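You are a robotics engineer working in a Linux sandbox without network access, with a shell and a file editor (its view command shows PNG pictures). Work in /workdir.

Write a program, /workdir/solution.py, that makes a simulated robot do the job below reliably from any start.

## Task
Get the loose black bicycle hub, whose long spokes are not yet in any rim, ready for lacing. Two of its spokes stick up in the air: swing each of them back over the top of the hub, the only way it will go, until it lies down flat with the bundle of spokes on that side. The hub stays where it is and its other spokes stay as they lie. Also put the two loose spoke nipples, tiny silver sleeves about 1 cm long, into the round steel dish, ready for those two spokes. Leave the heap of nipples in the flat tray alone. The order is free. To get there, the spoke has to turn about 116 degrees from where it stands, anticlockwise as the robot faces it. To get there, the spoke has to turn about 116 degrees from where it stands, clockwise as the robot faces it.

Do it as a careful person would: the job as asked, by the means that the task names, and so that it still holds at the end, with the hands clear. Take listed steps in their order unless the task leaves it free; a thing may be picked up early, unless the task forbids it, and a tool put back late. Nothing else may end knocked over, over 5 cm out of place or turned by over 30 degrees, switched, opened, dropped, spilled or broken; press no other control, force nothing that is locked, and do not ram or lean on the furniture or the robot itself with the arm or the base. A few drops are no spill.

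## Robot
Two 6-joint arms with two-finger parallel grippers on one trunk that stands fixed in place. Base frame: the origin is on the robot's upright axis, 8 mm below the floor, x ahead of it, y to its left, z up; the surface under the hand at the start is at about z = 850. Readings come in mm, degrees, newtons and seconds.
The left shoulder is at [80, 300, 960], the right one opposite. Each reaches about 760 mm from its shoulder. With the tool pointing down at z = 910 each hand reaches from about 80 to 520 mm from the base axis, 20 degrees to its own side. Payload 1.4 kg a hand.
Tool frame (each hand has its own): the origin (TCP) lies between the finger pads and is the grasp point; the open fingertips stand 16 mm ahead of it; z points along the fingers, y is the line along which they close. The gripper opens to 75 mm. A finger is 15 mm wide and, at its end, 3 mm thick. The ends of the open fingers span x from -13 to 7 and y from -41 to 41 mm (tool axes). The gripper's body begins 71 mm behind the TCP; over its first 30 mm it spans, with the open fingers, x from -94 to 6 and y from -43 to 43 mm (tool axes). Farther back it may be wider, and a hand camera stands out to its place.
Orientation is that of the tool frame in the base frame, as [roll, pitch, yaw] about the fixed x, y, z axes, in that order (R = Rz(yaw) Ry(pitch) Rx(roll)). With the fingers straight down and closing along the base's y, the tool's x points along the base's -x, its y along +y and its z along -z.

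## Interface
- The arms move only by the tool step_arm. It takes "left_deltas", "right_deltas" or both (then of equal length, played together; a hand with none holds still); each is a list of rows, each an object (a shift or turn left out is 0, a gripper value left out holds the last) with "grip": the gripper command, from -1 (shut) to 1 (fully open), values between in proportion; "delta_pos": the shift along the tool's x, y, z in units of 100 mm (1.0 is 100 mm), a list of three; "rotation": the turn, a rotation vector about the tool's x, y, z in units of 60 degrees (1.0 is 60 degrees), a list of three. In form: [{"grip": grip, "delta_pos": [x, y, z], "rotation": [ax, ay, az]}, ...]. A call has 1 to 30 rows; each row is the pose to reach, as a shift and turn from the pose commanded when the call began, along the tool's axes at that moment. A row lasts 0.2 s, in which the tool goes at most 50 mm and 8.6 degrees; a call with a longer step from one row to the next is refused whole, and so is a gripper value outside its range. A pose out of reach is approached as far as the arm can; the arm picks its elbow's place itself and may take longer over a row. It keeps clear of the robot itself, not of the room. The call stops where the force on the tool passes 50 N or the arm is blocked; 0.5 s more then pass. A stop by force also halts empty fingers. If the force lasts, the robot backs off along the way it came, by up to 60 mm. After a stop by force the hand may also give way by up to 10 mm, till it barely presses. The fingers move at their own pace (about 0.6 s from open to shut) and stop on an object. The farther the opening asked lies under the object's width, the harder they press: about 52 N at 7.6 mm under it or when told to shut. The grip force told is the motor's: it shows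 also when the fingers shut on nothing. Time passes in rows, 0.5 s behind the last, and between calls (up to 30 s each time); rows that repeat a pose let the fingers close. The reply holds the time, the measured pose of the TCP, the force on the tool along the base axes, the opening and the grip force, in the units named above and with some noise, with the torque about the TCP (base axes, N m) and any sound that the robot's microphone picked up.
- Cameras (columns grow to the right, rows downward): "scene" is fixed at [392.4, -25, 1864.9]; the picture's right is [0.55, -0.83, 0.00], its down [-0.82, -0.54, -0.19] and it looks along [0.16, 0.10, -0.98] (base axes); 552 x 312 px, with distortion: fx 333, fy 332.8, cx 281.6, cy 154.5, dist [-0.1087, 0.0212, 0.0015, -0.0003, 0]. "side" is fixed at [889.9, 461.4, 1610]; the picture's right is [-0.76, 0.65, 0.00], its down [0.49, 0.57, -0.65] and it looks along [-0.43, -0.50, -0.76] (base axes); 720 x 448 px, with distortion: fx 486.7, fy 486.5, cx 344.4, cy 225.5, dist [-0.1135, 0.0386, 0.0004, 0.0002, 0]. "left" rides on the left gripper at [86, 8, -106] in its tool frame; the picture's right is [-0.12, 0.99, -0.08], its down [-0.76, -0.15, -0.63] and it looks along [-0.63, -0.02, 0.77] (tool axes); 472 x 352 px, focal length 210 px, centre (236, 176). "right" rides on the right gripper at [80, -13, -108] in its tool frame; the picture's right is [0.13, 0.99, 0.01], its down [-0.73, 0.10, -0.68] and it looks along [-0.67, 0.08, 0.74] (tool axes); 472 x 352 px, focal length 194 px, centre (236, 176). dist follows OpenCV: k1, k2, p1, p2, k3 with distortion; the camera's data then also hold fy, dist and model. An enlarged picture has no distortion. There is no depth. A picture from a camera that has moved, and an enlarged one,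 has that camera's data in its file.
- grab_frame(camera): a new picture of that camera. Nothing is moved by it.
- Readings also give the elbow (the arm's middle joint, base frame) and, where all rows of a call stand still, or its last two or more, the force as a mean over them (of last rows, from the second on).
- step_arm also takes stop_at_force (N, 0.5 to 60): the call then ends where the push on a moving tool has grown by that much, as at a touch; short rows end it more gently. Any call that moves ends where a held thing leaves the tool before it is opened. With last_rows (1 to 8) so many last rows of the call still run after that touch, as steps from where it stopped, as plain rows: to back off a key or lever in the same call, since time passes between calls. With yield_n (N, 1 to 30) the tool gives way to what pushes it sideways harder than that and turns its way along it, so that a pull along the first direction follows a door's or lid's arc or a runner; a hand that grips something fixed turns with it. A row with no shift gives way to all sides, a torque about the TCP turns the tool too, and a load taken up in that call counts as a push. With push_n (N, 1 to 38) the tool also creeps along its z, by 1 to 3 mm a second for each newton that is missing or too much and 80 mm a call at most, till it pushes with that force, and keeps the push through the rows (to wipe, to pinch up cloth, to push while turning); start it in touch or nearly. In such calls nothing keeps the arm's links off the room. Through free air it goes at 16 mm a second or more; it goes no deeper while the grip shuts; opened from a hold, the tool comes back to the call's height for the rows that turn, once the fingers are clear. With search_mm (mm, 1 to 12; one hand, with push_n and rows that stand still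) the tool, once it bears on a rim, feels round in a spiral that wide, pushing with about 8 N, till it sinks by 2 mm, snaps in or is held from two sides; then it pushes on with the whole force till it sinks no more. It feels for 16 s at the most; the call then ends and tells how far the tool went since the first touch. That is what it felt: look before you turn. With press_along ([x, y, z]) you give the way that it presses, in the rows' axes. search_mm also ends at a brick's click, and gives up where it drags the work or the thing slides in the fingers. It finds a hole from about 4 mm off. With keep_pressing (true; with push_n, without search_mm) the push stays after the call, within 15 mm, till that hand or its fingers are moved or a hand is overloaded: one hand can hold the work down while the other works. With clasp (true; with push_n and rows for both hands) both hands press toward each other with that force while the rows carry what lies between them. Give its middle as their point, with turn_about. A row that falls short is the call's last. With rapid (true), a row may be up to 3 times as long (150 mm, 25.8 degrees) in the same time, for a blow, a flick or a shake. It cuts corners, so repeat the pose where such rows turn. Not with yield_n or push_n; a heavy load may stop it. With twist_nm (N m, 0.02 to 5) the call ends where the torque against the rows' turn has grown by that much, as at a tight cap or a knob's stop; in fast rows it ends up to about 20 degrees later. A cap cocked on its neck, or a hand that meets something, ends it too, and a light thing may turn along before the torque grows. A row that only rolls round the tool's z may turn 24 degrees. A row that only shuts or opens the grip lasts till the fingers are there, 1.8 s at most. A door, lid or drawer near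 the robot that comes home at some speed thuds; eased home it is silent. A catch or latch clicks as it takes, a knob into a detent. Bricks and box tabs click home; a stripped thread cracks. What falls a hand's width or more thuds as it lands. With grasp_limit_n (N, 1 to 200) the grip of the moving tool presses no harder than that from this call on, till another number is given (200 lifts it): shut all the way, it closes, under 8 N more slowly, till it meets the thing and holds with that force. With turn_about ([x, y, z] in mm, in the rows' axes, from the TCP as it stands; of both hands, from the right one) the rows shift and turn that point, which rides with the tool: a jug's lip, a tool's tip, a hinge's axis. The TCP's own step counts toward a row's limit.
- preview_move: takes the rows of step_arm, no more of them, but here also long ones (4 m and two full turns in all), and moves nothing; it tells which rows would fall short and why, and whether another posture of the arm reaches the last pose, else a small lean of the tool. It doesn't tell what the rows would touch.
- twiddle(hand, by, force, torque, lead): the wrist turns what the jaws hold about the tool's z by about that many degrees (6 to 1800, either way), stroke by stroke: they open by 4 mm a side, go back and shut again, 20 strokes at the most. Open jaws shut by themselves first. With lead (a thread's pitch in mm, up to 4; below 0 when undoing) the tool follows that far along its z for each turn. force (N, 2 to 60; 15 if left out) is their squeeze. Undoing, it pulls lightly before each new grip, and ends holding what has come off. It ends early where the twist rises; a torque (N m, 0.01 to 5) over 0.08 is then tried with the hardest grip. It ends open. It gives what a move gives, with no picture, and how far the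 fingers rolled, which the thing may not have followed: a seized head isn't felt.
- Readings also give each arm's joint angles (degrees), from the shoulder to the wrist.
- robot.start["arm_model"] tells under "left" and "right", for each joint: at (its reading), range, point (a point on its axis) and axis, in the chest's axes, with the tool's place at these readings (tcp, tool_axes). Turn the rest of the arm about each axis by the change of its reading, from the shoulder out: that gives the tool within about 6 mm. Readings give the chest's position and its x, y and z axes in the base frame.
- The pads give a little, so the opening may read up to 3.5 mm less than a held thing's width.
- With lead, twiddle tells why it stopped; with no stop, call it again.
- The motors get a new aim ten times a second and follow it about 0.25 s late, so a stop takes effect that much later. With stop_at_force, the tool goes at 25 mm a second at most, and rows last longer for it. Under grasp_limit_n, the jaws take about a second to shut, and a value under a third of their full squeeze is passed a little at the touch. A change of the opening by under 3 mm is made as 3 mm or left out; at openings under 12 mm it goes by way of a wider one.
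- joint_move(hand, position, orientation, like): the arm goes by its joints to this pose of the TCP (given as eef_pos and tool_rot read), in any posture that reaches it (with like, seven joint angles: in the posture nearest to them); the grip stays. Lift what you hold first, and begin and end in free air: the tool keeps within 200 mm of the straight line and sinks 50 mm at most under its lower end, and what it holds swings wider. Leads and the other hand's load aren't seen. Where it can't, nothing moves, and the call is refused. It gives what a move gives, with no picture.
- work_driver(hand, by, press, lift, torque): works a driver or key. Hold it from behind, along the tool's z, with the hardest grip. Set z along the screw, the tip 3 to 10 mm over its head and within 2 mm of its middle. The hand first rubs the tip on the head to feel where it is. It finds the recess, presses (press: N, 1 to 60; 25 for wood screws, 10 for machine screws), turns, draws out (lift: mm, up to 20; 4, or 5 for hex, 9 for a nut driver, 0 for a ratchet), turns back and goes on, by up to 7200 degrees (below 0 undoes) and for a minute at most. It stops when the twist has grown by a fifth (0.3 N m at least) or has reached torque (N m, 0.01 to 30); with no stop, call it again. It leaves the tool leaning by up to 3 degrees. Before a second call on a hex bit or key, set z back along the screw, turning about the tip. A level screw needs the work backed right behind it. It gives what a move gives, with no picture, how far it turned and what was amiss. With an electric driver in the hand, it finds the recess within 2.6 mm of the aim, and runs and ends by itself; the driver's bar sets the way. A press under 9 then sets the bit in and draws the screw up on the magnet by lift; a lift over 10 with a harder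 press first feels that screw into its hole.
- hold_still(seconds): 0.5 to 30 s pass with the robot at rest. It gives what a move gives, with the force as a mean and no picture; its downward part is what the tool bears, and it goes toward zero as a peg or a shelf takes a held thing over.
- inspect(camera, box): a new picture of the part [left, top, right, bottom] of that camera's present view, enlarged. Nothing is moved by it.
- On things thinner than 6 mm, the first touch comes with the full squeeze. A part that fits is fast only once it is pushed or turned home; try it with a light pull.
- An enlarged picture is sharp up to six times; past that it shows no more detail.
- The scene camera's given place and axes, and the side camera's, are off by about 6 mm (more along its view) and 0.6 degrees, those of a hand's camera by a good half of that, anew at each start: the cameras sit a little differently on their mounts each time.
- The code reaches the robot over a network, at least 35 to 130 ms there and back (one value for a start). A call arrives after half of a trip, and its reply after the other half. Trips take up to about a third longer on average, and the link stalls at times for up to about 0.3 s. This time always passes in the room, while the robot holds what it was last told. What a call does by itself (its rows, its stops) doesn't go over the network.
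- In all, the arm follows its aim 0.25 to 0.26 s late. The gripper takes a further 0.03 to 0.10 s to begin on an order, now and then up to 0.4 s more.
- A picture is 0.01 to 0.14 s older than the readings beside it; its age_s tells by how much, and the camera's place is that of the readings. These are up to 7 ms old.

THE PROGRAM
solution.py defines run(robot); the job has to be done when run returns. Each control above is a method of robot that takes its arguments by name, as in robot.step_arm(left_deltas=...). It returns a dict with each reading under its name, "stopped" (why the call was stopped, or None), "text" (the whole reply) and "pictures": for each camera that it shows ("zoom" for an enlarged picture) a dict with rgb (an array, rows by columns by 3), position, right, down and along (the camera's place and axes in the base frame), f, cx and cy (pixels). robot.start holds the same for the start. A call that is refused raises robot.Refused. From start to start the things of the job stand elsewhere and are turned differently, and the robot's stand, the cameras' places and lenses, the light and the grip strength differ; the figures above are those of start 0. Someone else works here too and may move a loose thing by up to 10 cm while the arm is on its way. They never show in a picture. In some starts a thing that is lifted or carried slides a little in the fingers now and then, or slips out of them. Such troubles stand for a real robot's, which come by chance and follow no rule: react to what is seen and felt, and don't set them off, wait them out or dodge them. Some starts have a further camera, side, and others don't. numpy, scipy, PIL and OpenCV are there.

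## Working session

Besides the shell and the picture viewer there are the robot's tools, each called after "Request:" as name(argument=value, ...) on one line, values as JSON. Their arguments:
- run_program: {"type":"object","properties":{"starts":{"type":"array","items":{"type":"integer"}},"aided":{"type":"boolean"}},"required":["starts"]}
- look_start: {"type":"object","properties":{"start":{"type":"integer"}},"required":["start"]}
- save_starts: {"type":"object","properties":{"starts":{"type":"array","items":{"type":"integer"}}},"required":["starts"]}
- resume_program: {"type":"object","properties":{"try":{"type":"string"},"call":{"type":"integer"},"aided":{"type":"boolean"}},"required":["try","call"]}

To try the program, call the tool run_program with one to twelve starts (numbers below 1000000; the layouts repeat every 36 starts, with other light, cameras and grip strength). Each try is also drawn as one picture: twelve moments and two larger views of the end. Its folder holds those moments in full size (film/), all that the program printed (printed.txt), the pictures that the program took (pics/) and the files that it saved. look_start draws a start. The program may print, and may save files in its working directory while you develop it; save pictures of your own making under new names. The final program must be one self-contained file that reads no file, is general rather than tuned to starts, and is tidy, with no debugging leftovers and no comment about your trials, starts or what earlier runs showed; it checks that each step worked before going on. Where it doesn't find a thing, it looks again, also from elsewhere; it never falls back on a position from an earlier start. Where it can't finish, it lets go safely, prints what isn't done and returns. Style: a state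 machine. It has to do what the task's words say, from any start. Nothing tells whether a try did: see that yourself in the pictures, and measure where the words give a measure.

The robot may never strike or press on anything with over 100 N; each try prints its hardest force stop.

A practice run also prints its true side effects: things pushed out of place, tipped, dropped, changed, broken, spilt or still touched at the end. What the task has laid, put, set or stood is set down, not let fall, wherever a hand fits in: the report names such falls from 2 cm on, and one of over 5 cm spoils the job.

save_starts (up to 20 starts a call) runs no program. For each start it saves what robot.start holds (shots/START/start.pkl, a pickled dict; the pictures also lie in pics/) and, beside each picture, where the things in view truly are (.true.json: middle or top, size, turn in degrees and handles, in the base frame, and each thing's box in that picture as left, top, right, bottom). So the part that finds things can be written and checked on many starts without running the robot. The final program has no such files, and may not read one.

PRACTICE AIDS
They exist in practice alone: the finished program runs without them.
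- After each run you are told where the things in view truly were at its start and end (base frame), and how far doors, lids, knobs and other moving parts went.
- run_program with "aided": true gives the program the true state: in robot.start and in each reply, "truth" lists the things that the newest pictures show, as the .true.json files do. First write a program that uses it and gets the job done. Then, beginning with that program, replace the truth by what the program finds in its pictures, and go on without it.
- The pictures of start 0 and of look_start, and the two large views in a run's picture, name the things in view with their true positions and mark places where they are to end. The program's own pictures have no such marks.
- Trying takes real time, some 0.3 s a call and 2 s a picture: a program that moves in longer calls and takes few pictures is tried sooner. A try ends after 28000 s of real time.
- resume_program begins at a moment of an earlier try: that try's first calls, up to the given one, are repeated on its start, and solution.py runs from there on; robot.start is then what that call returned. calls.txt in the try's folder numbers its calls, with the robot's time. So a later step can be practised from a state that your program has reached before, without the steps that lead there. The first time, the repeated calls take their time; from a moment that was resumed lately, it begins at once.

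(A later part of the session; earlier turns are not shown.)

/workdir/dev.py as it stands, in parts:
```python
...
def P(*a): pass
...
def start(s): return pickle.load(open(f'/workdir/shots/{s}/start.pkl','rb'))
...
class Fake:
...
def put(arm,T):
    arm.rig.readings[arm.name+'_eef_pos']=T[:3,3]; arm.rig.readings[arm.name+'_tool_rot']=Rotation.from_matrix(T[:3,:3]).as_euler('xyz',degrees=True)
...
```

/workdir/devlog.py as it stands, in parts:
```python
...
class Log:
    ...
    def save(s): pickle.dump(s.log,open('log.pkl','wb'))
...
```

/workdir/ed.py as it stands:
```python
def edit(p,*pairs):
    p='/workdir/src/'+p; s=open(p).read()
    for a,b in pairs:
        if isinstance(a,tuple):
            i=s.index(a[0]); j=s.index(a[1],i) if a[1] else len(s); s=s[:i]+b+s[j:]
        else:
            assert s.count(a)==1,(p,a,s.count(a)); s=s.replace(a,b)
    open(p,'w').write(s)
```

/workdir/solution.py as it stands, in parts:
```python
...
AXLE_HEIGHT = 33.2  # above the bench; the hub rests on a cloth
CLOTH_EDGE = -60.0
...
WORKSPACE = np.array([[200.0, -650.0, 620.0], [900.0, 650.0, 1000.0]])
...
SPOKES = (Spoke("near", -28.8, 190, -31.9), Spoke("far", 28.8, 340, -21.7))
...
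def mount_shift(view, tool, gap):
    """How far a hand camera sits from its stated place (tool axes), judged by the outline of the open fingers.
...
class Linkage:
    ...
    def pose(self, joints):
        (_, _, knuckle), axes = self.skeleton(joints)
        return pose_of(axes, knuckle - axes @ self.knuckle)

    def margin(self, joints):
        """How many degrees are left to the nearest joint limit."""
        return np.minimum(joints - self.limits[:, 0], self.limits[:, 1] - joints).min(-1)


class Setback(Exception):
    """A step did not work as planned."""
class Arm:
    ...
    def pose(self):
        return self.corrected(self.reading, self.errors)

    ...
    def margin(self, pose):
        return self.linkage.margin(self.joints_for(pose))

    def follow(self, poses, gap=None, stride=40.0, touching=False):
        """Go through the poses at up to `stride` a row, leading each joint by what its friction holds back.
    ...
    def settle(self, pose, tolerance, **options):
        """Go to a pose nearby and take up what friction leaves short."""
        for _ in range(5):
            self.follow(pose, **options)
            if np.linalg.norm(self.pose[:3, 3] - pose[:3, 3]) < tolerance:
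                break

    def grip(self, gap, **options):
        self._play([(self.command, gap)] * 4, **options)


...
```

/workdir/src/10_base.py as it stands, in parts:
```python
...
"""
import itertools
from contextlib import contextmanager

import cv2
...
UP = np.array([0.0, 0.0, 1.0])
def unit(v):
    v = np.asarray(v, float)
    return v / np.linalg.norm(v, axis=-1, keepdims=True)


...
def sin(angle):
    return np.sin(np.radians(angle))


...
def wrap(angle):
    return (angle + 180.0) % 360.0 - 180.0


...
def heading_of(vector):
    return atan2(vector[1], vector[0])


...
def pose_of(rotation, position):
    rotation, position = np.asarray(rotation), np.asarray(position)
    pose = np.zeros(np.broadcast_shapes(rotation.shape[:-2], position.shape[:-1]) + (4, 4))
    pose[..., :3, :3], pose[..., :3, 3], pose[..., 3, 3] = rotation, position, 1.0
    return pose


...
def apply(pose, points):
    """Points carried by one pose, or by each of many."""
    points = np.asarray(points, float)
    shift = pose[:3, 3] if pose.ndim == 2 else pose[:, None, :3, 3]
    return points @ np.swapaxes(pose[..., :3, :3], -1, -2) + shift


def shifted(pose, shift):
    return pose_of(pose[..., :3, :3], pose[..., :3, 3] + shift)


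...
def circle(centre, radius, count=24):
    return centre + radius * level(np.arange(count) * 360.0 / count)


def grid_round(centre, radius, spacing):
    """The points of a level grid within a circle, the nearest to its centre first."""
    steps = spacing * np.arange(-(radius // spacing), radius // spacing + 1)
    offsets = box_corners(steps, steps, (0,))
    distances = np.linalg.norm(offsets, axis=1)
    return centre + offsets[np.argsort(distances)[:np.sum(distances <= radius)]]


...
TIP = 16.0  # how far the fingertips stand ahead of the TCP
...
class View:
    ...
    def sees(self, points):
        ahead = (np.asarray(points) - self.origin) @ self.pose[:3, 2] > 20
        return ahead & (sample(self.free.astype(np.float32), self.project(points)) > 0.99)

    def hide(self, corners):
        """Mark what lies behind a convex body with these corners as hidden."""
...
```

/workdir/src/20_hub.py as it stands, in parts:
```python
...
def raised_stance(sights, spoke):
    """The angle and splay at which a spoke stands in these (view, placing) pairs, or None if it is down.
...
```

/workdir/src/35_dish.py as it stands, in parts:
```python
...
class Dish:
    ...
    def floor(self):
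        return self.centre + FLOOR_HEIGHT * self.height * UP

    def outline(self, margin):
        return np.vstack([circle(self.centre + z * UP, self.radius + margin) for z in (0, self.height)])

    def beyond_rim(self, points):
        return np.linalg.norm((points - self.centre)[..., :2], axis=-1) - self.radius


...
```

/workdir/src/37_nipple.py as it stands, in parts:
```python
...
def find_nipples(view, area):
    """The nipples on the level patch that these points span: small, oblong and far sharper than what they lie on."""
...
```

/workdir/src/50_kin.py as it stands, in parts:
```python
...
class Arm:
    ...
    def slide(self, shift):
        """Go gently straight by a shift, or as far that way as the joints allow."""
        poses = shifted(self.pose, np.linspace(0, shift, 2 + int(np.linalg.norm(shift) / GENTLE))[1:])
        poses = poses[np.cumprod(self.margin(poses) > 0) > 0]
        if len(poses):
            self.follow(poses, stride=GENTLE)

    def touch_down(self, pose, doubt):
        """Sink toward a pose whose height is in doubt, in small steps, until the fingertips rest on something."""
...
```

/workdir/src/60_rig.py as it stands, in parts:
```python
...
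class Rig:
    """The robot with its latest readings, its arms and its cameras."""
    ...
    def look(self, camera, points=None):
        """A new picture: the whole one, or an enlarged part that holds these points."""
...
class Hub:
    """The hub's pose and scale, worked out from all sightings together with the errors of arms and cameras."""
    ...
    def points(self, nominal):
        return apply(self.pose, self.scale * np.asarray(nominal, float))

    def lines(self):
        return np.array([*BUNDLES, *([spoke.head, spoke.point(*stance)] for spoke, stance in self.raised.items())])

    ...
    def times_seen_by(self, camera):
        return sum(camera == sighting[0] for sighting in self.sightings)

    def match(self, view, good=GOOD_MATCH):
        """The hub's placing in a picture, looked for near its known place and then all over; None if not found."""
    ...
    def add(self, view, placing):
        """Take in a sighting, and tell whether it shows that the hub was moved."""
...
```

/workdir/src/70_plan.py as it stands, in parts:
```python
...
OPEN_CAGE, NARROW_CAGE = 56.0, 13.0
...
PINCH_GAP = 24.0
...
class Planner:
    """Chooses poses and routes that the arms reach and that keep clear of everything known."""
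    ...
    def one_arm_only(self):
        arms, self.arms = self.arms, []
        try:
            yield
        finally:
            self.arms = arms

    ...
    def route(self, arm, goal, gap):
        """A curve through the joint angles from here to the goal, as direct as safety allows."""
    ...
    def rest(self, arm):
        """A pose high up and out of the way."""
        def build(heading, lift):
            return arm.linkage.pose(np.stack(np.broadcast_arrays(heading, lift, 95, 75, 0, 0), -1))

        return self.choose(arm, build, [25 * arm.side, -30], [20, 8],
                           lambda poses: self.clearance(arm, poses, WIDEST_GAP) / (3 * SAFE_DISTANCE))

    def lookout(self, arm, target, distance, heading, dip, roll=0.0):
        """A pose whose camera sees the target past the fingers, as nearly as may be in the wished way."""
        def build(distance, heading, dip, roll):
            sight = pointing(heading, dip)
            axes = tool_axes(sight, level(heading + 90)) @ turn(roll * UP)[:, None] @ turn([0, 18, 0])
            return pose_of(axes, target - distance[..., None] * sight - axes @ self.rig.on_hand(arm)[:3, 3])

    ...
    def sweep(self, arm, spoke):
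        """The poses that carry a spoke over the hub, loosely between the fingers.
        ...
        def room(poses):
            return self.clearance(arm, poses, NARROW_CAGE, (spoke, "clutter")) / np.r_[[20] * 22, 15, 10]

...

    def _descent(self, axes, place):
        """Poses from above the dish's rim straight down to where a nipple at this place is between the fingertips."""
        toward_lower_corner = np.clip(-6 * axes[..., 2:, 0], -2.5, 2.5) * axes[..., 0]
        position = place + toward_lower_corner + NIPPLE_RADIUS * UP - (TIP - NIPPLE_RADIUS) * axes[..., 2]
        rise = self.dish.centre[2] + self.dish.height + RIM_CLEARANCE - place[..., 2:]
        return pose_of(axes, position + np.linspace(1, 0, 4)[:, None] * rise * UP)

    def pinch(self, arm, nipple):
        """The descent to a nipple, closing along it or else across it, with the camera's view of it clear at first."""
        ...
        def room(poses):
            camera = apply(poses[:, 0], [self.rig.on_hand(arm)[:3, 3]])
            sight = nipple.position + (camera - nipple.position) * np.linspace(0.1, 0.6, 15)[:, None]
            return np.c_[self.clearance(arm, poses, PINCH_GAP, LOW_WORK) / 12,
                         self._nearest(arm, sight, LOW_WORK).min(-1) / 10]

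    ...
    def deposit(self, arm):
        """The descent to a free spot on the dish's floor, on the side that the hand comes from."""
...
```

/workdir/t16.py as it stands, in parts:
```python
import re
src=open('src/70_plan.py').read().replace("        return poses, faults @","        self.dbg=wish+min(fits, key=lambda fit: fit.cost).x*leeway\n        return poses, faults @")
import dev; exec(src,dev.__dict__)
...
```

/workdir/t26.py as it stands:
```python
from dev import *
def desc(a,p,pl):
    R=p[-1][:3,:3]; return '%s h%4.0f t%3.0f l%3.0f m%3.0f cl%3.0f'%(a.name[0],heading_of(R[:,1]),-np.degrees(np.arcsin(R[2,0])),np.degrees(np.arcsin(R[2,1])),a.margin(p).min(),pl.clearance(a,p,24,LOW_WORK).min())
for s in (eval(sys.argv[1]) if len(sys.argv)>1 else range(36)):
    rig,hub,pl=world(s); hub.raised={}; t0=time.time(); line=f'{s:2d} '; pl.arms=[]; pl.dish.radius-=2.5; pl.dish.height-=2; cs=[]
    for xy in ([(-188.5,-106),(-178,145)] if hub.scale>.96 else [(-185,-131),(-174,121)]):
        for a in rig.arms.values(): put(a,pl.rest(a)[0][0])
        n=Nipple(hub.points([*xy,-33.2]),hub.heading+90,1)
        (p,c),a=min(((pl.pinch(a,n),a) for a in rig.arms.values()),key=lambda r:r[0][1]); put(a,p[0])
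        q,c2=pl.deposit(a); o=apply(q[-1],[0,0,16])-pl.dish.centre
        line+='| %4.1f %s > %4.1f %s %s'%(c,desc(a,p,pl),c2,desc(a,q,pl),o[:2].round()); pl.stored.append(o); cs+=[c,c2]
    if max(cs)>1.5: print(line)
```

```bash
cd /workdir && cat > src/80_job.py <<'E'


# ---------------------------------------------------------------- the job

NIPPLE_COUNT = 2
MOST_TRIES = 4  # for each spoke and each nipple
MOST_SETBACKS = 25
PINCH_FORCE = 15.0
LEAST_HELD_GAP = 1.0


class Job:
    """The state machine. Each state does one step, checks it, and returns the next state.

    A state whose step fails raises a Setback, after which the hand backs off and the next step is chosen anew.
    """

    def __init__(self, robot):
        self.rig = Rig(robot)
        self.hub = Hub(self.rig)
        self.planner = Planner(self.rig, self.hub)
        self.arm = None  # the arm at work
        self.way_out = []  # the shifts that take it out of close work
        self.spoke = self.nipple = self.path = None  # what is being worked on, and the poses planned for it
        self.holding = False
        self.swung = set()
        self.tries = Counter()
        self.false_leads = []  # places where something only seemed to be a nipple
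        self.counted = 0  # the nipples seen in the dish at the last count

    def run(self):
        state = self.check_cameras
        while state:
            try:
                P('STATE', state.__name__, '%.0f' % self.rig.readings['t'], 'call', len(self.rig.robot.log))  # DEV
                state = state()
            except Setback as setback:
                print(f"Setback: {setback}.")
                P('SETBACK', setback)  # DEV
                self.tries["setbacks"] += 1
                if state == self.finish:
                    state = None
                else:
                    state = self.back_off if self.tries["setbacks"] < MOST_SETBACKS else self.finish
        self.report()

    def report(self):
        left = [f"the {spoke.name} spoke is not laid down" for spoke in self.hub.raised]
        if self.counted < NIPPLE_COUNT:
            left.append(f"only {self.counted} of the {NIPPLE_COUNT} nipples were seen in the dish")
        print("Not done: " + "; ".join(left) + "." if left else "Both spokes lie flat and both nipples are in the dish.")

    # ---- moving

    def go(self, arm, plan, gap=None):
        """Take an arm to the first pose of a plan, and give all its poses."""
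        poses, cost = plan
        P('go', arm.name, '%.1f' % cost, poses[0][:3, 3], 'h%.0f' % heading_of(poses[0][:, 1]), np.degrees(np.arcsin(poses[0][2, :2])))  # DEV
        if not np.isfinite(cost):
            raise Setback(f"the {arm.name} hand has no safe pose there")
        arm.follow(self.planner.route(arm, poses[0], max(arm.gap, gap or 0)), gap)
        return poses

    def employ(self, arm):
        """Make this the arm at work, with the other one out of its way."""
        if self.arm not in (None, arm):
            self.go(self.arm, self.planner.rest(self.arm), 0)
        self.arm = arm

    def employ_best(self, plan_for):
        """Employ the arm that has the better plan, supposing that the other one makes room, and give that plan."""
        with self.planner.one_arm_only():
            costs = {arm: plan_for(arm)[1] - 3 * (arm is self.arm) for arm in self.rig.arms.values()}
        if not np.isfinite(min(costs.values())):
            raise Setback("neither hand can get there safely")
        self.employ(min(costs, key=costs.get))
        return plan_for(self.arm)

    def withdraw(self):
        while self.way_out:
            self.arm.slide(self.way_out.pop(0))

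    def check_hold(self):
        self.holding = self.arm.gap > LEAST_HELD_GAP
        P('gap', self.arm.gap, self.rig.readings[self.arm.name + '_finger_force'])  # DEV
        if not self.holding:
            raise Setback("the nipple is not between the fingers")

    # ---- looking

    def lookouts(self, target, distance):
        """Bring a hand camera over a place, from one side after another, and name that camera each time."""
        for turned, dip in ((0, 72), (45, 62), (-45, 62)):
            try:
                plan = self.employ_best(lambda arm: self.planner.lookout(
                    arm, target, distance, heading_of(target - arm.linkage.foot) + turned, dip))
                self.go(self.arm, plan, 0)
            except Setback:
                continue
            yield self.arm.name

    def vantages(self, target):
        """Name one camera after another to look for something with: first as they stand, then from elsewhere."""
        if self.arm:
            yield self.arm.name
        yield from self.rig.fixed
        if self.arm:
            self.employ(None)
            yield from self.rig.fixed
        yield from self.lookouts(target, 400)

    def sight_hub(self, camera):
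        """Look at the hub. Gives the picture, the hub's placing in it (None if unseen) and whether it has moved."""
        hub = self.hub
        if hub.pose is None:
            view = self.rig.look(camera)
            placing = hub.match(view, 0.3)
            if placing is None:
                return view, None, False
            span = apply(view.pose @ placing, 1.15 * hub.lines().reshape(-1, 3))
        else:
            span = hub.points(1.15 * hub.lines().reshape(-1, 3)) if camera in self.rig.fixed else None
        view = self.rig.look(camera, span)
        placing = hub.match(view)
        return view, placing, placing is not None and hub.add(view, placing)

    def sight_dish(self, camera):
        """Look for the dish where it was and then all over, and tell whether it was seen."""
        hub, known, dish = self.hub, self.planner.dish, None
        if known:
            view = self.rig.look(camera, known.outline(40))
            dish = find_dish(view, grid_round(np.r_[known.centre[:2], hub.bench], 15, 5),
                             np.array([known.radius, known.height]), DISH_DOUBT / 2, GOOD_KNOWN_DISH)
        if not dish:
            places = hub.bench_in_front(6)
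            dish = find_dish(self.rig.look(camera, places), places, hub.scale * DISH_SIZE, DISH_DOUBT, GOOD_DISH)
        self.planner.dish = dish or known
        return dish is not None

    def loose_nipples(self, view, area):
        view.hide(self.planner.dish.outline(0))
        return [nipple for nipple in find_nipples(view, area)
                if all(np.linalg.norm(nipple.position - place) > 15 for place in self.false_leads)]

    def scan_bench(self, camera):
        """Go over the bench in enlarged pictures until a loose nipple shows."""
        places, whole = self.hub.bench_in_front(25), self.rig.look(camera)
        if self.nipple:
            places = places[np.argsort(np.linalg.norm(places - self.nipple.position, axis=1))]
        places = places[whole.sees(places) & (unit(whole.origin - places)[:, 2] > sin(18))]
        while len(places):
            view = self.rig.look(camera, circle(places[0], 100))
            covered = np.linalg.norm(places - places[0], axis=1) < 70
            covered |= view.sees(places[:, None] + circle(np.zeros(3), 25, 6)).all(-1)
            nipples = self.loose_nipples(view, np.r_[places[covered] - [25, 25, 0], places[covered] + [25, 25, 0]])
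            if nipples:
                return max(nipples, key=lambda nipple: nipple.likeness)
            places = places[~covered]
        return None

    def nipple_near(self, place, reach):
        """The nipple that the working hand's camera shows nearest to a place, within reach of it, or None."""
        area = circle(place, reach + 12)
        nipples = find_nipples(self.rig.look(self.arm.name, area), area)
        return min(nipples, key=lambda nipple: np.linalg.norm(nipple.position - place), default=None)

    # ---- states: getting ready

    def check_cameras(self):
        for arm in self.rig.arms.values():
            shift, score = mount_shift(self.rig.lenses[arm.name], arm.reading, arm.gap)
            P('mount', shift, '%.2f' % score)  # DEV
            if score > 0.3:
                arm.mount = shift
        return self.raise_arms

    def raise_arms(self):
        for arm in self.rig.arms.values():
            arm.slide(80 * UP)
            self.go(arm, self.planner.rest(arm), 0)
        return self.choose_step

    def find_hub(self):
        for camera in self.rig.fixed:
            self.sight_hub(camera)
        if self.hub.pose is None:
            if not any(self.sight_hub(camera)[1] is not None for camera in self.lookouts(WORKSPACE.mean(0), 520)):
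                raise Setback("the hub is not to be seen")
        return self.choose_step

    def find_dish(self):
        if not any(map(self.sight_dish, self.vantages(self.hub.bench_in_front(25)[0]))):
            raise Setback("the dish is not to be seen")
        return self.choose_step

    def choose_step(self):
        if self.hub.pose is None:
            return self.find_hub
        if self.holding:
            return self.carry_nipple
        for self.spoke in self.hub.raised:
            if self.tries[self.spoke] < MOST_TRIES:
                return self.choose_hand
        return self.find_nipple if len(self.planner.stored) < NIPPLE_COUNT else self.count_nipples

    # ---- states: the spokes

    def choose_hand(self):
        self.employ(min(self.rig.arms.values(), key=lambda arm: self.planner.sweep_strain(arm, self.spoke)))
        if not self.hub.times_seen_by(self.arm.name):
            return self.survey_hub
        return self.cage_spoke if self.planner.dish else self.find_dish

    def survey_hub(self):
        """Look at the hub from several sides, which tells where the arm truly is and which spokes still stand."""
        hub, arm, sights = self.hub, self.arm, []

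        def cameras():
            for distance, turned, dip, roll in ((420, 10, 48, 0), (370, -25, 48, -25), (370, -5, 45, 45)):
                heading = heading_of(hub.pose[:3, 3] - arm.linkage.foot) - arm.side * turned
                self.go(arm, self.planner.lookout(arm, hub.points([0, 0, 30]), distance, heading, dip, -arm.side * roll), 0)
                yield arm.name
            yield from self.rig.fixed

        for view, placing, moved in map(self.sight_hub, cameras()):
            if placing is not None:
                sights.append((view, placing))
        if sum(view.camera == arm.name for view, _ in sights) < 2:
            raise Setback(f"the {arm.name} hand's camera does not show the hub")
        for spoke in SPOKES:
            stance = raised_stance(sights, spoke)
            if stance:
                hub.raised[spoke] = stance
            elif spoke in self.swung:
                hub.raised.pop(spoke, None)
        return self.choose_step

    def cage_spoke(self):
        """Put the open fingers round the spoke, if hub and dish are still where they were when the hand set out."""
        arm, planner = self.arm, self.planner
        self.tries[self.spoke] += 1
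        self.path, cost = planner.sweep(arm, self.spoke)
        back = -65 * self.path[0, :3, 2]
        self.go(arm, (shifted(self.path, back), cost), OPEN_CAGE)
        dish_was_at = planner.dish.centre
        if any(self.sight_hub(camera)[2] for camera in self.rig.fixed):
            return self.survey_hub
        if any(map(self.sight_dish, self.rig.fixed)) and np.linalg.norm(planner.dish.centre - dish_was_at) > 15:
            return self.choose_step
        self.way_out = [back, 80 * UP]
        arm.settle(shifted(self.path[0], back / 2), 4)
        arm.settle(self.path[0], 2)
        return self.swing_spoke

    def swing_spoke(self):
        arm, path = self.arm, self.path
        self.swung.add(self.spoke)
        arm.follow(path[1:15], np.interp(range(1, 15), [0, 3], [OPEN_CAGE, NARROW_CAGE]), stride=25)
        self.way_out = [45 * self.spoke.side * self.hub.pose[:3, 1] - 28 * path[-1, :3, 2], 80 * UP]
        arm.follow(path[15:], stride=20)
        self.withdraw()
        return self.survey_hub

    # ---- states: the nipples

    def find_nipple(self):
        if self.tries["nipples"] < MOST_TRIES * NIPPLE_COUNT:
            for nipple in filter(None, map(self.scan_bench, self.vantages(self.hub.bench_in_front(25)[0]))):
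                self.nipple = nipple
                return self.approach_nipple
        self.tries["searches"] += 1
        return self.count_nipples

    def approach_nipple(self):
        """Hover over the nipple, following it until it shows right under the fingers."""
        for _ in range(6):
            plan = self.employ_best(lambda arm: self.planner.pinch(arm, self.nipple))
            if not self.hub.times_seen_by(self.arm.name):
                return self.survey_hub
            self.path = self.go(self.arm, plan, PINCH_GAP)
            expected, dish_was_at = self.nipple, self.planner.dish.centre
            any(map(self.sight_dish, [self.arm.name, *self.rig.fixed]))
            seen = self.nipple_near(expected.position, 30)
            if seen is None:
                self.false_leads.append(expected.position)
                return self.find_nipple
            self.nipple = seen
            if (np.linalg.norm(seen.position - expected.position) < 3 and abs(sin(seen.heading - expected.heading)) < 0.12
                    and np.linalg.norm(self.planner.dish.centre - dish_was_at) < 6):
                return self.straddle_nipple
        raise Setback("the hand does not come to rest over the nipple")

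    def straddle_nipple(self):
        """Set the open fingers on the bench, and again until the nipple shows midway between them."""
        arm, goal = self.arm, self.path[-1]
        self.tries["nipples"] += 1
        self.way_out = [self.path[0, :3, 3] - goal[:3, 3]]
        aim = self.nipple.position - goal[:3, 3]
        for doubt in (10, 4, 4, 4):
            arm.touch_down(goal, doubt)
            middle = np.r_[(arm.pose[:3, 3] + aim)[:2], arm.lowest]
            seen = self.nipple_near(middle, 8)
            P('touch', '%.1f' % (arm.lowest - self.hub.bench), seen and ((seen.position - middle) @ goal[:3, :3], round(wrap(seen.heading - heading_of(goal[:, 1])))))  # DEV
            if seen is None or (np.abs((seen.position - middle) @ goal[:3, :2]) < [1.5, 3.5]).all():
                break
            goal = pose_of(goal[:3, :3], arm.pose[:3, 3] + seen.position - middle)
            arm.slide(10 * UP)
        return self.lift_nipple

    def lift_nipple(self):
        self.arm.grip(0, grasp_limit_n=PINCH_FORCE)
        self.rig.look(self.arm.name, circle(apply(self.arm.pose, [0, 0, TIP]), 20))  # DEV
        self.check_hold()
        self.withdraw()
        self.check_hold()
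        return self.carry_nipple

    def carry_nipple(self):
        """Carry the nipple just above the rim to a free spot in the dish, following the dish if it was moved."""
        arm, planner = self.arm, self.planner
        for _ in range(4):
            self.path = self.go(arm, planner.deposit(arm))
            self.check_hold()
            dish_was_at = planner.dish.centre
            if not any(map(self.sight_dish, [arm.name, *self.rig.fixed])):
                target = planner.dish.centre
                self.go(arm, planner.lookout(arm, target, 330, heading_of(target - arm.linkage.foot), 70))
                self.sight_dish(arm.name)
            elif np.linalg.norm(planner.dish.centre - dish_was_at) < 10:
                return self.set_nipple_down
        raise Setback("the dish is not under the hand")

    def set_nipple_down(self):
        arm, dish = self.arm, self.planner.dish
        self.way_out = [self.path[0, :3, 3] - self.path[-1, :3, 3]]
        arm.touch_down(self.path[-1], 10)
        P('floor', '%.1f' % (arm.lowest - dish.floor[2]))  # DEV
        self.rig.look(self.arm.name, circle(apply(self.arm.pose, [0, 0, TIP]), 20))  # DEV
        self.check_hold()
        spot = np.r_[apply(arm.pose, [0, 0, TIP])[:2], arm.lowest]
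        arm.follow(shifted(arm.pose, UP))
        self.holding = False
        arm.grip(PINCH_GAP)
        self.withdraw()
        seen = self.nipple_near(spot, 15)
        self.planner.stored.append((seen.position if seen else spot) - dish.centre)
        return self.choose_step if seen else self.count_nipples

    def count_nipples(self):
        planner, seen = self.planner, []
        for camera in self.lookouts(planner.dish.floor, 330):
            if self.sight_dish(camera):
                dish = planner.dish
                area = circle(dish.floor, dish.radius)
                inside = [nipple.position - dish.centre for nipple in find_nipples(self.rig.look(camera, area), area)
                          if dish.beyond_rim(nipple.position) < (FLOOR_RADIUS - 1) * dish.radius]
                seen = max(seen, inside, key=len)
                if len(seen) >= len(planner.stored):
                    break
        planner.stored, self.counted = seen, len(seen)
        self.false_leads.clear()
        return self.finish if self.counted >= NIPPLE_COUNT or self.tries["searches"] >= 2 else self.choose_step

    # ---- states: trouble and the end

    def back_off(self):
        self.holding = self.holding and self.arm.gap > LEAST_HELD_GAP
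        self.withdraw()
        return self.choose_step

    def finish(self):
        self.withdraw()
        self.employ(None)


def run(robot):
    robot = Log(robot)  # DEV
    try:  # DEV
        return Job(robot).run()  # DEV
    finally:  # DEV
        robot.save()  # DEV
    Job(robot).run()
E
python3 - <<'E'
from ed import edit
edit('10_base.py',("import itertools\n","import itertools\nfrom collections import Counter\n"))
edit('60_rig.py',("    def lines(self):",'''    def bench_in_front(self, spacing):
        """A grid over the bare bench on the robot's side of the hub's cloth, from its middle outward."""
        places = grid_round(np.array([-200.0, 0.0, -AXLE_HEIGHT]), 330, spacing)
        return self.points(places[(places[:, 0] < CLOTH_EDGE) & (places[:, 0] > -400)])

    def lines(self):'''))
edit('70_plan.py',("    def _descent",'''    def sweep_strain(self, arm, spoke):
        """How badly an arm suits a spoke, supposing that the other one makes room."""
        with self.one_arm_only():
            poses, cost = self.sweep(arm, spoke)
        return cost, -arm.margin(poses).min()

    def _descent'''))
E
cat > build.sh <<'E'
#!/bin/bash
# build.sh dev | final
cd /workdir
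if [ "$1" = final ]; then cat src/[1-8]*.py | grep -v '# DEV$' > solution.py; else cat src/[1-8]*.py devlog.py $2 > solution.py; fi
python3 -m py_compile solution.py && wc -l solution.py
E
chmod +x build.sh; ./build.sh dev
python3 - <<'E'
from dev import *
for s in (0,1,17):
    rig=Rig(Fake(start(s))); hub=Hub(rig); pl=Planner(rig,hub)
    for a in rig.arms.values():
        put(a,shifted(a.pose,80*UP)); p,c=pl.rest(a); r=pl.route(a,p[0],75); print(s,a.pose[:3,3],c,p[0][:3,3],len(r),r[:,0,3].max(),r[:,2,3].min()); put(a,p[0])
        print(pl.lookout(a,WORKSPACE.mean(0),520,0,72)[1])
E
```

```text
1575 solution.py
0 [397.3 300.8 964.5] 2.1874018996165483 [ 256.5  391.6 1113.4] 30 395.0467548095086 971.9419974204208
18.037060852670542
0 [ 395.8 -302.3  964.4] 1.5093709700776141 [ 253.8 -390.4 1117.4] 30 393.57117448524 972.0135775588344
18.3698706782755
1 [ 307.7  124.3 1074.9] 1.8152842469467552 [ 256.5  390.7 1114.2] 28 324.22700217436 1078.2834877752923
21.003746836569213
1 [ 247.4 -111.7 1103.2] 1.5122677303340057 [ 254.1 -390.5 1117.2] 30 292.45266813604223 1104.579872603349
18.475667884549758
17 [ 278.9  426.1 1082.8] 1.5310011676544126 [ 254.6  389.4 1116.7] 23 277.7542041875182 1084.634125527129
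17.91489712038041
17 [ 305.9 -302.7 1082.3] 2.060147954267534 [ 256.7 -391.9 1113.3] 22 304.5346533083362 1083.827668232881
18.02842425656744
```

Request:
run_program(starts=[1,14], aided=true)

```text
start 1: the program ran to its end; ended at 278 s after 213 calls; force stops 0; side effects: none; picture: runs/008_start1/film.png
truly, at the start (base frame, mm): spoke middle [644.0, -11.0, 882.0], turned to -131.8 degrees (shut -132.0, open 132.0); spoke middle [605.0, 64.0, 876.0], turned to 131.8 degrees (shut -132.0, open 132.0); steel parts dish middle [387.0, 6.0, 762.0], turned -99.0 degrees; spoke middle [545.0, 147.0, 766.0], turned to 61.4 degrees (shut -132.0, open 132.0); spoke middle [560.0, 160.0, 759.0], turned to 17.8 degrees (shut -132.0, open 132.0); spoke middle [580.0, 162.0, 752.0], turned to -25.9 degrees (shut -132.0, open 132.0); spoke middle [597.0, 152.0, 750.0], turned to -68.9 degrees (shut -132.0, open 132.0); spoke middle [617.0, 149.0, 769.0], turned to 80.3 degrees (shut -132.0, open 132.0); spoke middle [615.0, 161.0, 765.0], turned to 38.1 degrees (shut -132.0, open 132.0); spoke middle [606.0, 144.0, 749.0], turned to -89.2 degrees (shut -132.0, open 132.0); spoke middle [543.0, -94.0, 768.0], turned to -102.4 degrees (shut -132.0, open 132.0); spoke middle [613.0, 164.0, 758.0], turned to -5.2 degrees (shut -132.0, open 132.0); spoke middle [610.0, 158.0, 751.0], turned to -48.1 degrees (shut -132.0, open 132.0); spoked rear hub middle [624.0, 17.0, 772.0], turned -93.0 degrees; spoke middle [552.0, -112.0, 766.0], turned to -60.9 degrees (shut -132.0, open 132.0); spoke middle [647.0, 150.0, 769.0], turned to 69.9 degrees (shut -132.0, open 132.0)
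truly, at the end (base frame, mm): spoke middle [656.0, 161.0, 756.0], turned to -15.8 degrees (shut -132.0, open 132.0); spoke middle [588.0, -128.0, 758.0], turned to 4.9 degrees (shut -132.0, open 132.0); spoke nipple middle [384.0, -16.0, 758.0], turned -42.0 degrees; steel parts dish middle [386.0, 6.0, 762.0], turned -100.0 degrees; spoke nipple middle [393.0, 24.0, 758.0], turned -101.0 degrees; front axle nut middle [361.0, -604.0, 746.0], turned -129.0 degrees; rear axle nut middle [299.0, -626.0, 746.0], turned -146.0 degrees
truly, parts that move: spoke turns from -132 (shut) to 132 (open) degrees: -131.8 at the start, -131.8 to -131.8 on the way, -131.8 at the end; spoke turns from -132 (shut) to 132 (open) degrees: 131.8 at the start, 4.8 to 131.8 on the way, 4.9 at the end; spoke turns from -132 (shut) to 132 (open) degrees: 61.4 at the start, 61.4 to 61.4 on the way, 61.4 at the end; spoke turns from -132 (shut) to 132 (open) degrees: 17.8 at the start, 17.8 to 17.8 on the way, 17.8 at the end; spoke turns from -132 (shut) to 132 (open) degrees: -25.9 at the start, -25.9 to -25.6 on the way, -25.6 at the end; spoke turns from -132 (shut) to 132 (open) degrees: -68.9 at the start, -68.9 to -68.9 on the way, -68.9 at the end; spoke turns from -132 (shut) to 132 (open) degrees: 80.3 at the start, 80.3 to 80.3 on the way, 80.3 at the end; spoke turns from -132 (shut) to 132 (open) degrees: 38.1 at the start, 38.1 to 38.3 on the way, 38.3 at the end
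Both spokes lie flat and both nipples are in the dish.

start 14: the program ran to its end; ended at 290 s after 302 calls; force stops 0; side effects: none; picture: runs/008_start14/film.png
truly, at the start (base frame, mm): spoke middle [654.0, -64.0, 873.0], turned to -131.8 degrees (shut -132.0, open 132.0); spoke middle [619.0, 12.0, 866.0], turned to 131.8 degrees (shut -132.0, open 132.0); spoke nipple middle [459.0, -135.0, 736.0], turned -96.0 degrees; steel parts dish middle [447.0, -42.0, 754.0], turned -12.0 degrees; spoke middle [551.0, -142.0, 760.0], turned to -102.4 degrees (shut -132.0, open 132.0); spoke middle [559.0, -160.0, 757.0], turned to -60.9 degrees (shut -132.0, open 132.0); spoke middle [567.0, -172.0, 751.0], turned to -17.7 degrees (shut -132.0, open 132.0); spoke middle [577.0, -173.0, 744.0], turned to 25.7 degrees (shut -132.0, open 132.0); spoke middle [589.0, -164.0, 741.0], turned to 68.7 degrees (shut -132.0, open 132.0); spoke middle [608.0, -163.0, 761.0], turned to -80.5 degrees (shut -132.0, open 132.0); spoke middle [603.0, -175.0, 757.0], turned to -38.3 degrees (shut -132.0, open 132.0); spoke middle [597.0, -171.0, 743.0], turned to 47.8 degrees (shut -132.0, open 132.0); spoke middle [563.0, 96.0, 757.0], turned to 61.5 degrees (shut -132.0, open 132.0); spoke middle [637.0, -163.0, 762.0], turned to -90.7 degrees (shut -132.0, open 132.0); spoke middle [638.0, -176.0, 758.0], turned to -49.0 degrees (shut -132.0, open 132.0); spoked rear hub middle [636.0, -36.0, 764.0], turned -96.0 degrees
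truly, at the end (base frame, mm): spoke middle [675.0, 106.0, 748.0], turned to -15.8 degrees (shut -132.0, open 132.0); spoke middle [602.0, -178.0, 750.0], turned to 4.9 degrees (shut -132.0, open 132.0); spoke nipple middle [450.0, -57.0, 750.0], turned -69.0 degrees; steel parts dish middle [447.0, -42.0, 754.0], turned -12.0 degrees; spoke nipple middle [451.0, -21.0, 750.0], turned -92.0 degrees
truly, parts that move: spoke turns from -132 (shut) to 132 (open) degrees: -131.8 at the start, -131.8 to -15.8 on the way, -15.8 at the end; spoke turns from -132 (shut) to 132 (open) degrees: 131.8 at the start, 131.8 to 131.8 on the way, 131.8 at the end; spoke turns from -132 (shut) to 132 (open) degrees: -102.4 at the start, -102.4 to -102.4 on the way, -102.4 at the end; spoke turns from -132 (shut) to 132 (open) degrees: -60.9 at the start, -60.9 to -60.9 on the way, -60.9 at the end; spoke turns from -132 (shut) to 132 (open) degrees: -17.7 at the start, -17.8 to -17.7 on the way, -17.8 at the end; spoke turns from -132 (shut) to 132 (open) degrees: 25.7 at the start, 25.7 to 25.7 on the way, 25.7 at the end; spoke turns from -132 (shut) to 132 (open) degrees: 68.7 at the start, 68.7 to 68.7 on the way, 68.7 at the end; spoke turns from -132 (shut) to 132 (open) degrees: -80.5 at the start, -80.6 to -80.5 on the way, -80.6 at the end
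Both spokes lie flat and both nipples are in the dish.
```

```bash
cd /workdir && grep -v '^hub\|^track\|^search' runs/008_start14/out.txt | cut -c1-110 | awk '/step/{ if(n++>45) next} {print}' | head -190
```

```text
STATE check_cameras 0 call 1
mount [0.4 0.  3.8] 0.82
mount [-6.8 -1.8  5. ] 0.74
STATE raise_arms 0 call 1
go left 1.7 [ 256.   390.5 1114.9] h115 [-48.9   0. ]
go right 1.6 [ 254.3 -390.6 1116.6] h65 [-49.4  -0. ]
STATE choose_step 16 call 6
STATE find_hub 16 call 6
STATE choose_step 16 call 9
STATE choose_hand 16 call 9
STATE survey_hub 16 call 9
go right 0.0 [ 487.9 -123.3 1034.9] h125 [-25.1  -0.7]
go right 0.6 [479.2 -19.8 986.3] h115 [-23.1 -17.7]
go right 0.0 [ 505.2 -102.2  989.4] h75 [-14.9  30. ]
spoke near 0.71 -31.9 1.7
spoke near 0.42 4.8 15.5
spoke far 0.84 -21.7 -3.5
spoke far 0.38 -0.9 -11.6
STATE choose_step 34 call 18
STATE choose_hand 34 call 18
STATE find_dish 34 call 18
dish right None
dish scene ('0.46', array([449.1, -36.8, 729.7]), 71, 40)
STATE choose_step 34 call 20
STATE choose_hand 34 call 20
STATE cage_spoke 34 call 20
go right 0.7 [571.2  62.5 918.3] h78 [-58.1 -31.9]
dish scene ('0.38', array([450.3, -36.6, 729.7]), 72, 39)
STATE swing_spoke 52 call 28
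STATE survey_hub 61 call 32
go right 0.0 [ 491.8 -119.5 1035.9] h125 [-24.4  -0.3]
go right 0.6 [481.4 -19.6 985.2] h113 [-23.7 -17.1]
go right 0.0 [ 505.7 -101.8  989.7] h75 [-14.9  30. ]
spoke near 0.10 -31.9 -15.7
spoke near 0.15 5.1 24.5
spoke far 0.84 -21.7 -3.8
spoke far 0.41 -2.1 -14.3
STATE choose_step 74 call 40
STATE choose_hand 74 call 40
go right 0.0 [ 275.2 -400.3 1082.7] h65 [-40.   0.]
STATE survey_hub 84 call 41
go left 0.2 [ 498.8   81.8 1025.9] h50 [-26.6   1.6]
go left 2.3 [477.2  -0.2 976.5] h59 [-27.3  17.7]
go left 0.0 [518.1  65.4 983.2] h101 [-14.9 -30. ]
spoke near 0.10 -31.9 -17.2
spoke near 0.12 3.6 -0.4
spoke far 0.84 -21.7 -2.9
spoke far 0.35 -4.5 -10.7
STATE choose_step 100 call 50
STATE choose_hand 100 call 50
STATE cage_spoke 100 call 50
go left 1.7 [595.2 -70.4 924.2] h89 [-68.1  21.4]
dish scene None
dish scene None
dish side ('0.48', array([455.2, -33.5, 727.7]), 70, 39)
STATE swing_spoke 116 call 59
STATE survey_hub 125 call 63
go left 0.5 [ 495.2   85.  1021.1] h50 [-28.    2.5]
go left 2.4 [478.4   0.5 976.5] h59 [-27.3  18. ]
go left 0.0 [518.9  65.8 982.9] h102 [-14.9 -30. ]
spoke near 0.10 -31.9 32.6
spoke near 0.08 5.7 -16.3
spoke far 0.08 -21.7 33.7
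spoke far 0.09 -5.1 5.5
STATE choose_step 135 call 71
STATE find_nipple 135 call 71
patch scene [495.8  93.7 730.8] [14.7  6.6] 0.102 0.95
patch scene [ 462.7 -129.3  730.8] [13.8  6.1] 0.111 0.86
STATE approach_nipple 135 call 79
go left 0.5 [493.9  94.  800.5] h83 [-5.6 -0.1]
dish left ('0.39', array([446.7, -35.5, 728. ]), 67, 38)
patch left [490.9  96.2 730.8] [13.8  7.6] 0.098 0.96
go left 0.3 [489.5  96.4 799.9] h85 [-4.2 -0.1]
dish left ('0.41', array([448.2, -34.4, 728. ]), 67, 38)
patch left [491.5  98.1 730.8] [14.1  7.7] 0.098 0.97
STATE straddle_nipple 147 call 85
  step 8 [-0.6  0.7  0.7] 4.4
  step 6 [-1.   0.5  2.8] 2.3
  step 4 [-0.3  1.9  4.9] 2.4
touch 8.5 None
STATE lift_nipple 156 call 95
gap 11.0 12.8
gap 11.0 13.3
STATE carry_nipple 160 call 98
go left 1.7 [448.5 -12.8 799.3] h88 [-9.3 -1. ]
gap 11.0 12.9
dish left ('0.43', array([451.2, -31.1, 728. ]), 73, 38)
STATE set_nipple_down 162 call 100
  step 8 [ 0.2 -0.2  2.9] 4.3
  step 6 [ 0.1 -0.3  4.9] 5.1
floor 9.6
gap 11.0 12.5
patch left [447.6 -11.7 751.5] [15.1 13. ] 0.140 0.19
STATE count_nipples 171 call 109
go left 0.0 [ 275.3  400.5 1082.7] h115 [-40.   0.]
go right 1.2 [405.2 -47.2 942.8] h127 [-6.2 -0.7]
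dish right ('0.43', array([445.2, -34.4, 728. ]), 73, 39)
patch right [449.5 -14.9 742. ] [12.2  7. ] 0.073 0.77
STATE choose_step 188 call 115
STATE find_nipple 188 call 115
patch right [ 457.3 -128.8  730.8] [13.3  7.1] 0.088 0.91
STATE approach_nipple 188 call 127
go right 13.4 [ 457.9 -133.2  800.1] h5 [13.5 -0.6]
dish right ('0.22', array([440.2, -40.9, 728. ]), 74, 39)
STATE find_nipple 198 call 130
patch scene [292.2 -94.2 730.8] [7.1 6.9] 0.140 0.14
patch scene [292.5  56.3 730.8] [7.1 7. ] 0.115 0.14
patch side [ 459.2 -136.6  730.8] [12.8  8.9] 0.133 0.76
patch side [ 459.2 -136.8  730.8] [12.7  8.9] 0.131 0.77
patch side [ 459.2 -136.6  730.8] [12.6  9.3] 0.138 0.70
go right 0.0 [ 275.2 -400.3 1082.7] h65 [-40.   0.]
patch scene [ 462.5 -129.4  730.8] [14.1  6.2] 0.135 0.88
patch scene [292.  -94.2 730.8] [7.  6.9] 0.134 0.14
patch side [ 459.3 -136.1  730.8] [14.8  8.6] 0.122 0.93
patch side [ 459.2 -136.6  730.8] [14.9  8.5] 0.123 0.95
patch side [ 459.2 -136.3  730.8] [14.5  9. ] 0.132 0.88
patch side [ 459.  -136.3  730.8] [14.6  8.4] 0.139 0.95
go right 2.8 [377.5 -57.5 986.5] h130 [-9.5 -1.6]
patch right [ 458.7 -127.8  730.8] [13.8  7.1] 0.087 0.95
go right 0.3 [ 421.6 -113.8  988.3] h176 [-11.4  -3.7]
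patch right [590.2  43.4 730.8] [19.4  3.5] 0.050 0.15
go right 0.4 [356.4   2.9 987.9] h74 [-12.    4.8]
STATE count_nipples 234 call 258
go right 0.8 [397.  -54.9 944.1] h126 [-5.2 -0.6]
dish right ('0.42', array([446.8, -34.9, 728. ]), 73, 40)
patch right [450.9 -15.6 742.3] [12.7  7.2] 0.085 0.84
STATE choose_step 239 call 261
STATE find_nipple 239 call 261
patch right [ 458.  -129.3  730.8] [13.6  7.1] 0.088 0.93
STATE approach_nipple 239 call 263
go right 15.6 [ 458.5 -134.1  800.8] h4 [14.9 -0.7]
dish right ('0.23', array([440.1, -41.2, 728. ]), 73, 40)
patch right [ 452.9 -135.7  730.8] [14.3  6.6] 0.099 0.94
go right 11.3 [ 453.3 -140.1  801.5] h4 [13.5 -0.5]
dish right ('0.21', array([440. , -39.6, 728. ]), 74, 41)
patch right [ 453.1 -135.3  730.8] [14.4  6.8] 0.095 0.96
STATE straddle_nipple 250 call 269
  step 8 [-1.1  0.4 -0.2] 2.8
  step 6 [-0.6  0.1  2.1] 2.1
  step 4 [-0.9  0.2  3.7] 4.4
  step 2 [-1.   0.2  5.6] 4.5
patch right [ 450.9 -134.6  736.7] [15.4  7.7] 0.114 0.99
touch 5.9 (array([ 0.5, -1. ,  0.1]), 77)
STATE lift_nipple 259 call 279
gap 4.9 15.8
gap 4.9 15.6
STATE carry_nipple 264 call 282
go right 0.6 [442.9 -58.6 802.6] h21 [-1.5 -0.1]
gap 4.9 15.4
dish right ('0.31', array([441.2, -42.3, 728. ]), 74, 42)
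STATE set_nipple_down 266 call 284
  step 8 [2.5 1.8 3.2] 2.1
  step 6 [2.4 1.4 4.4] 2.5
  step 4 [2.3 1.5 6.2] 4.5
floor 9.7
gap 4.9 15.7
STATE count_nipples 278 call 298
go right 0.9 [397.7 -56.3 944.7] h126 [-5.3 -0.7]
dish right ('0.43', array([445.6, -33. , 728. ]), 73, 42)
patch right [449.9 -13.4 742.9] [12.3  7. ] 0.076 0.78
patch right [449.8 -50.4 742.9] [12.6  7.2] 0.085 0.83
STATE finish 282 call 301
go right 0.0 [ 275.2 -400.3 1082.7] h65 [-40.   0.]
```

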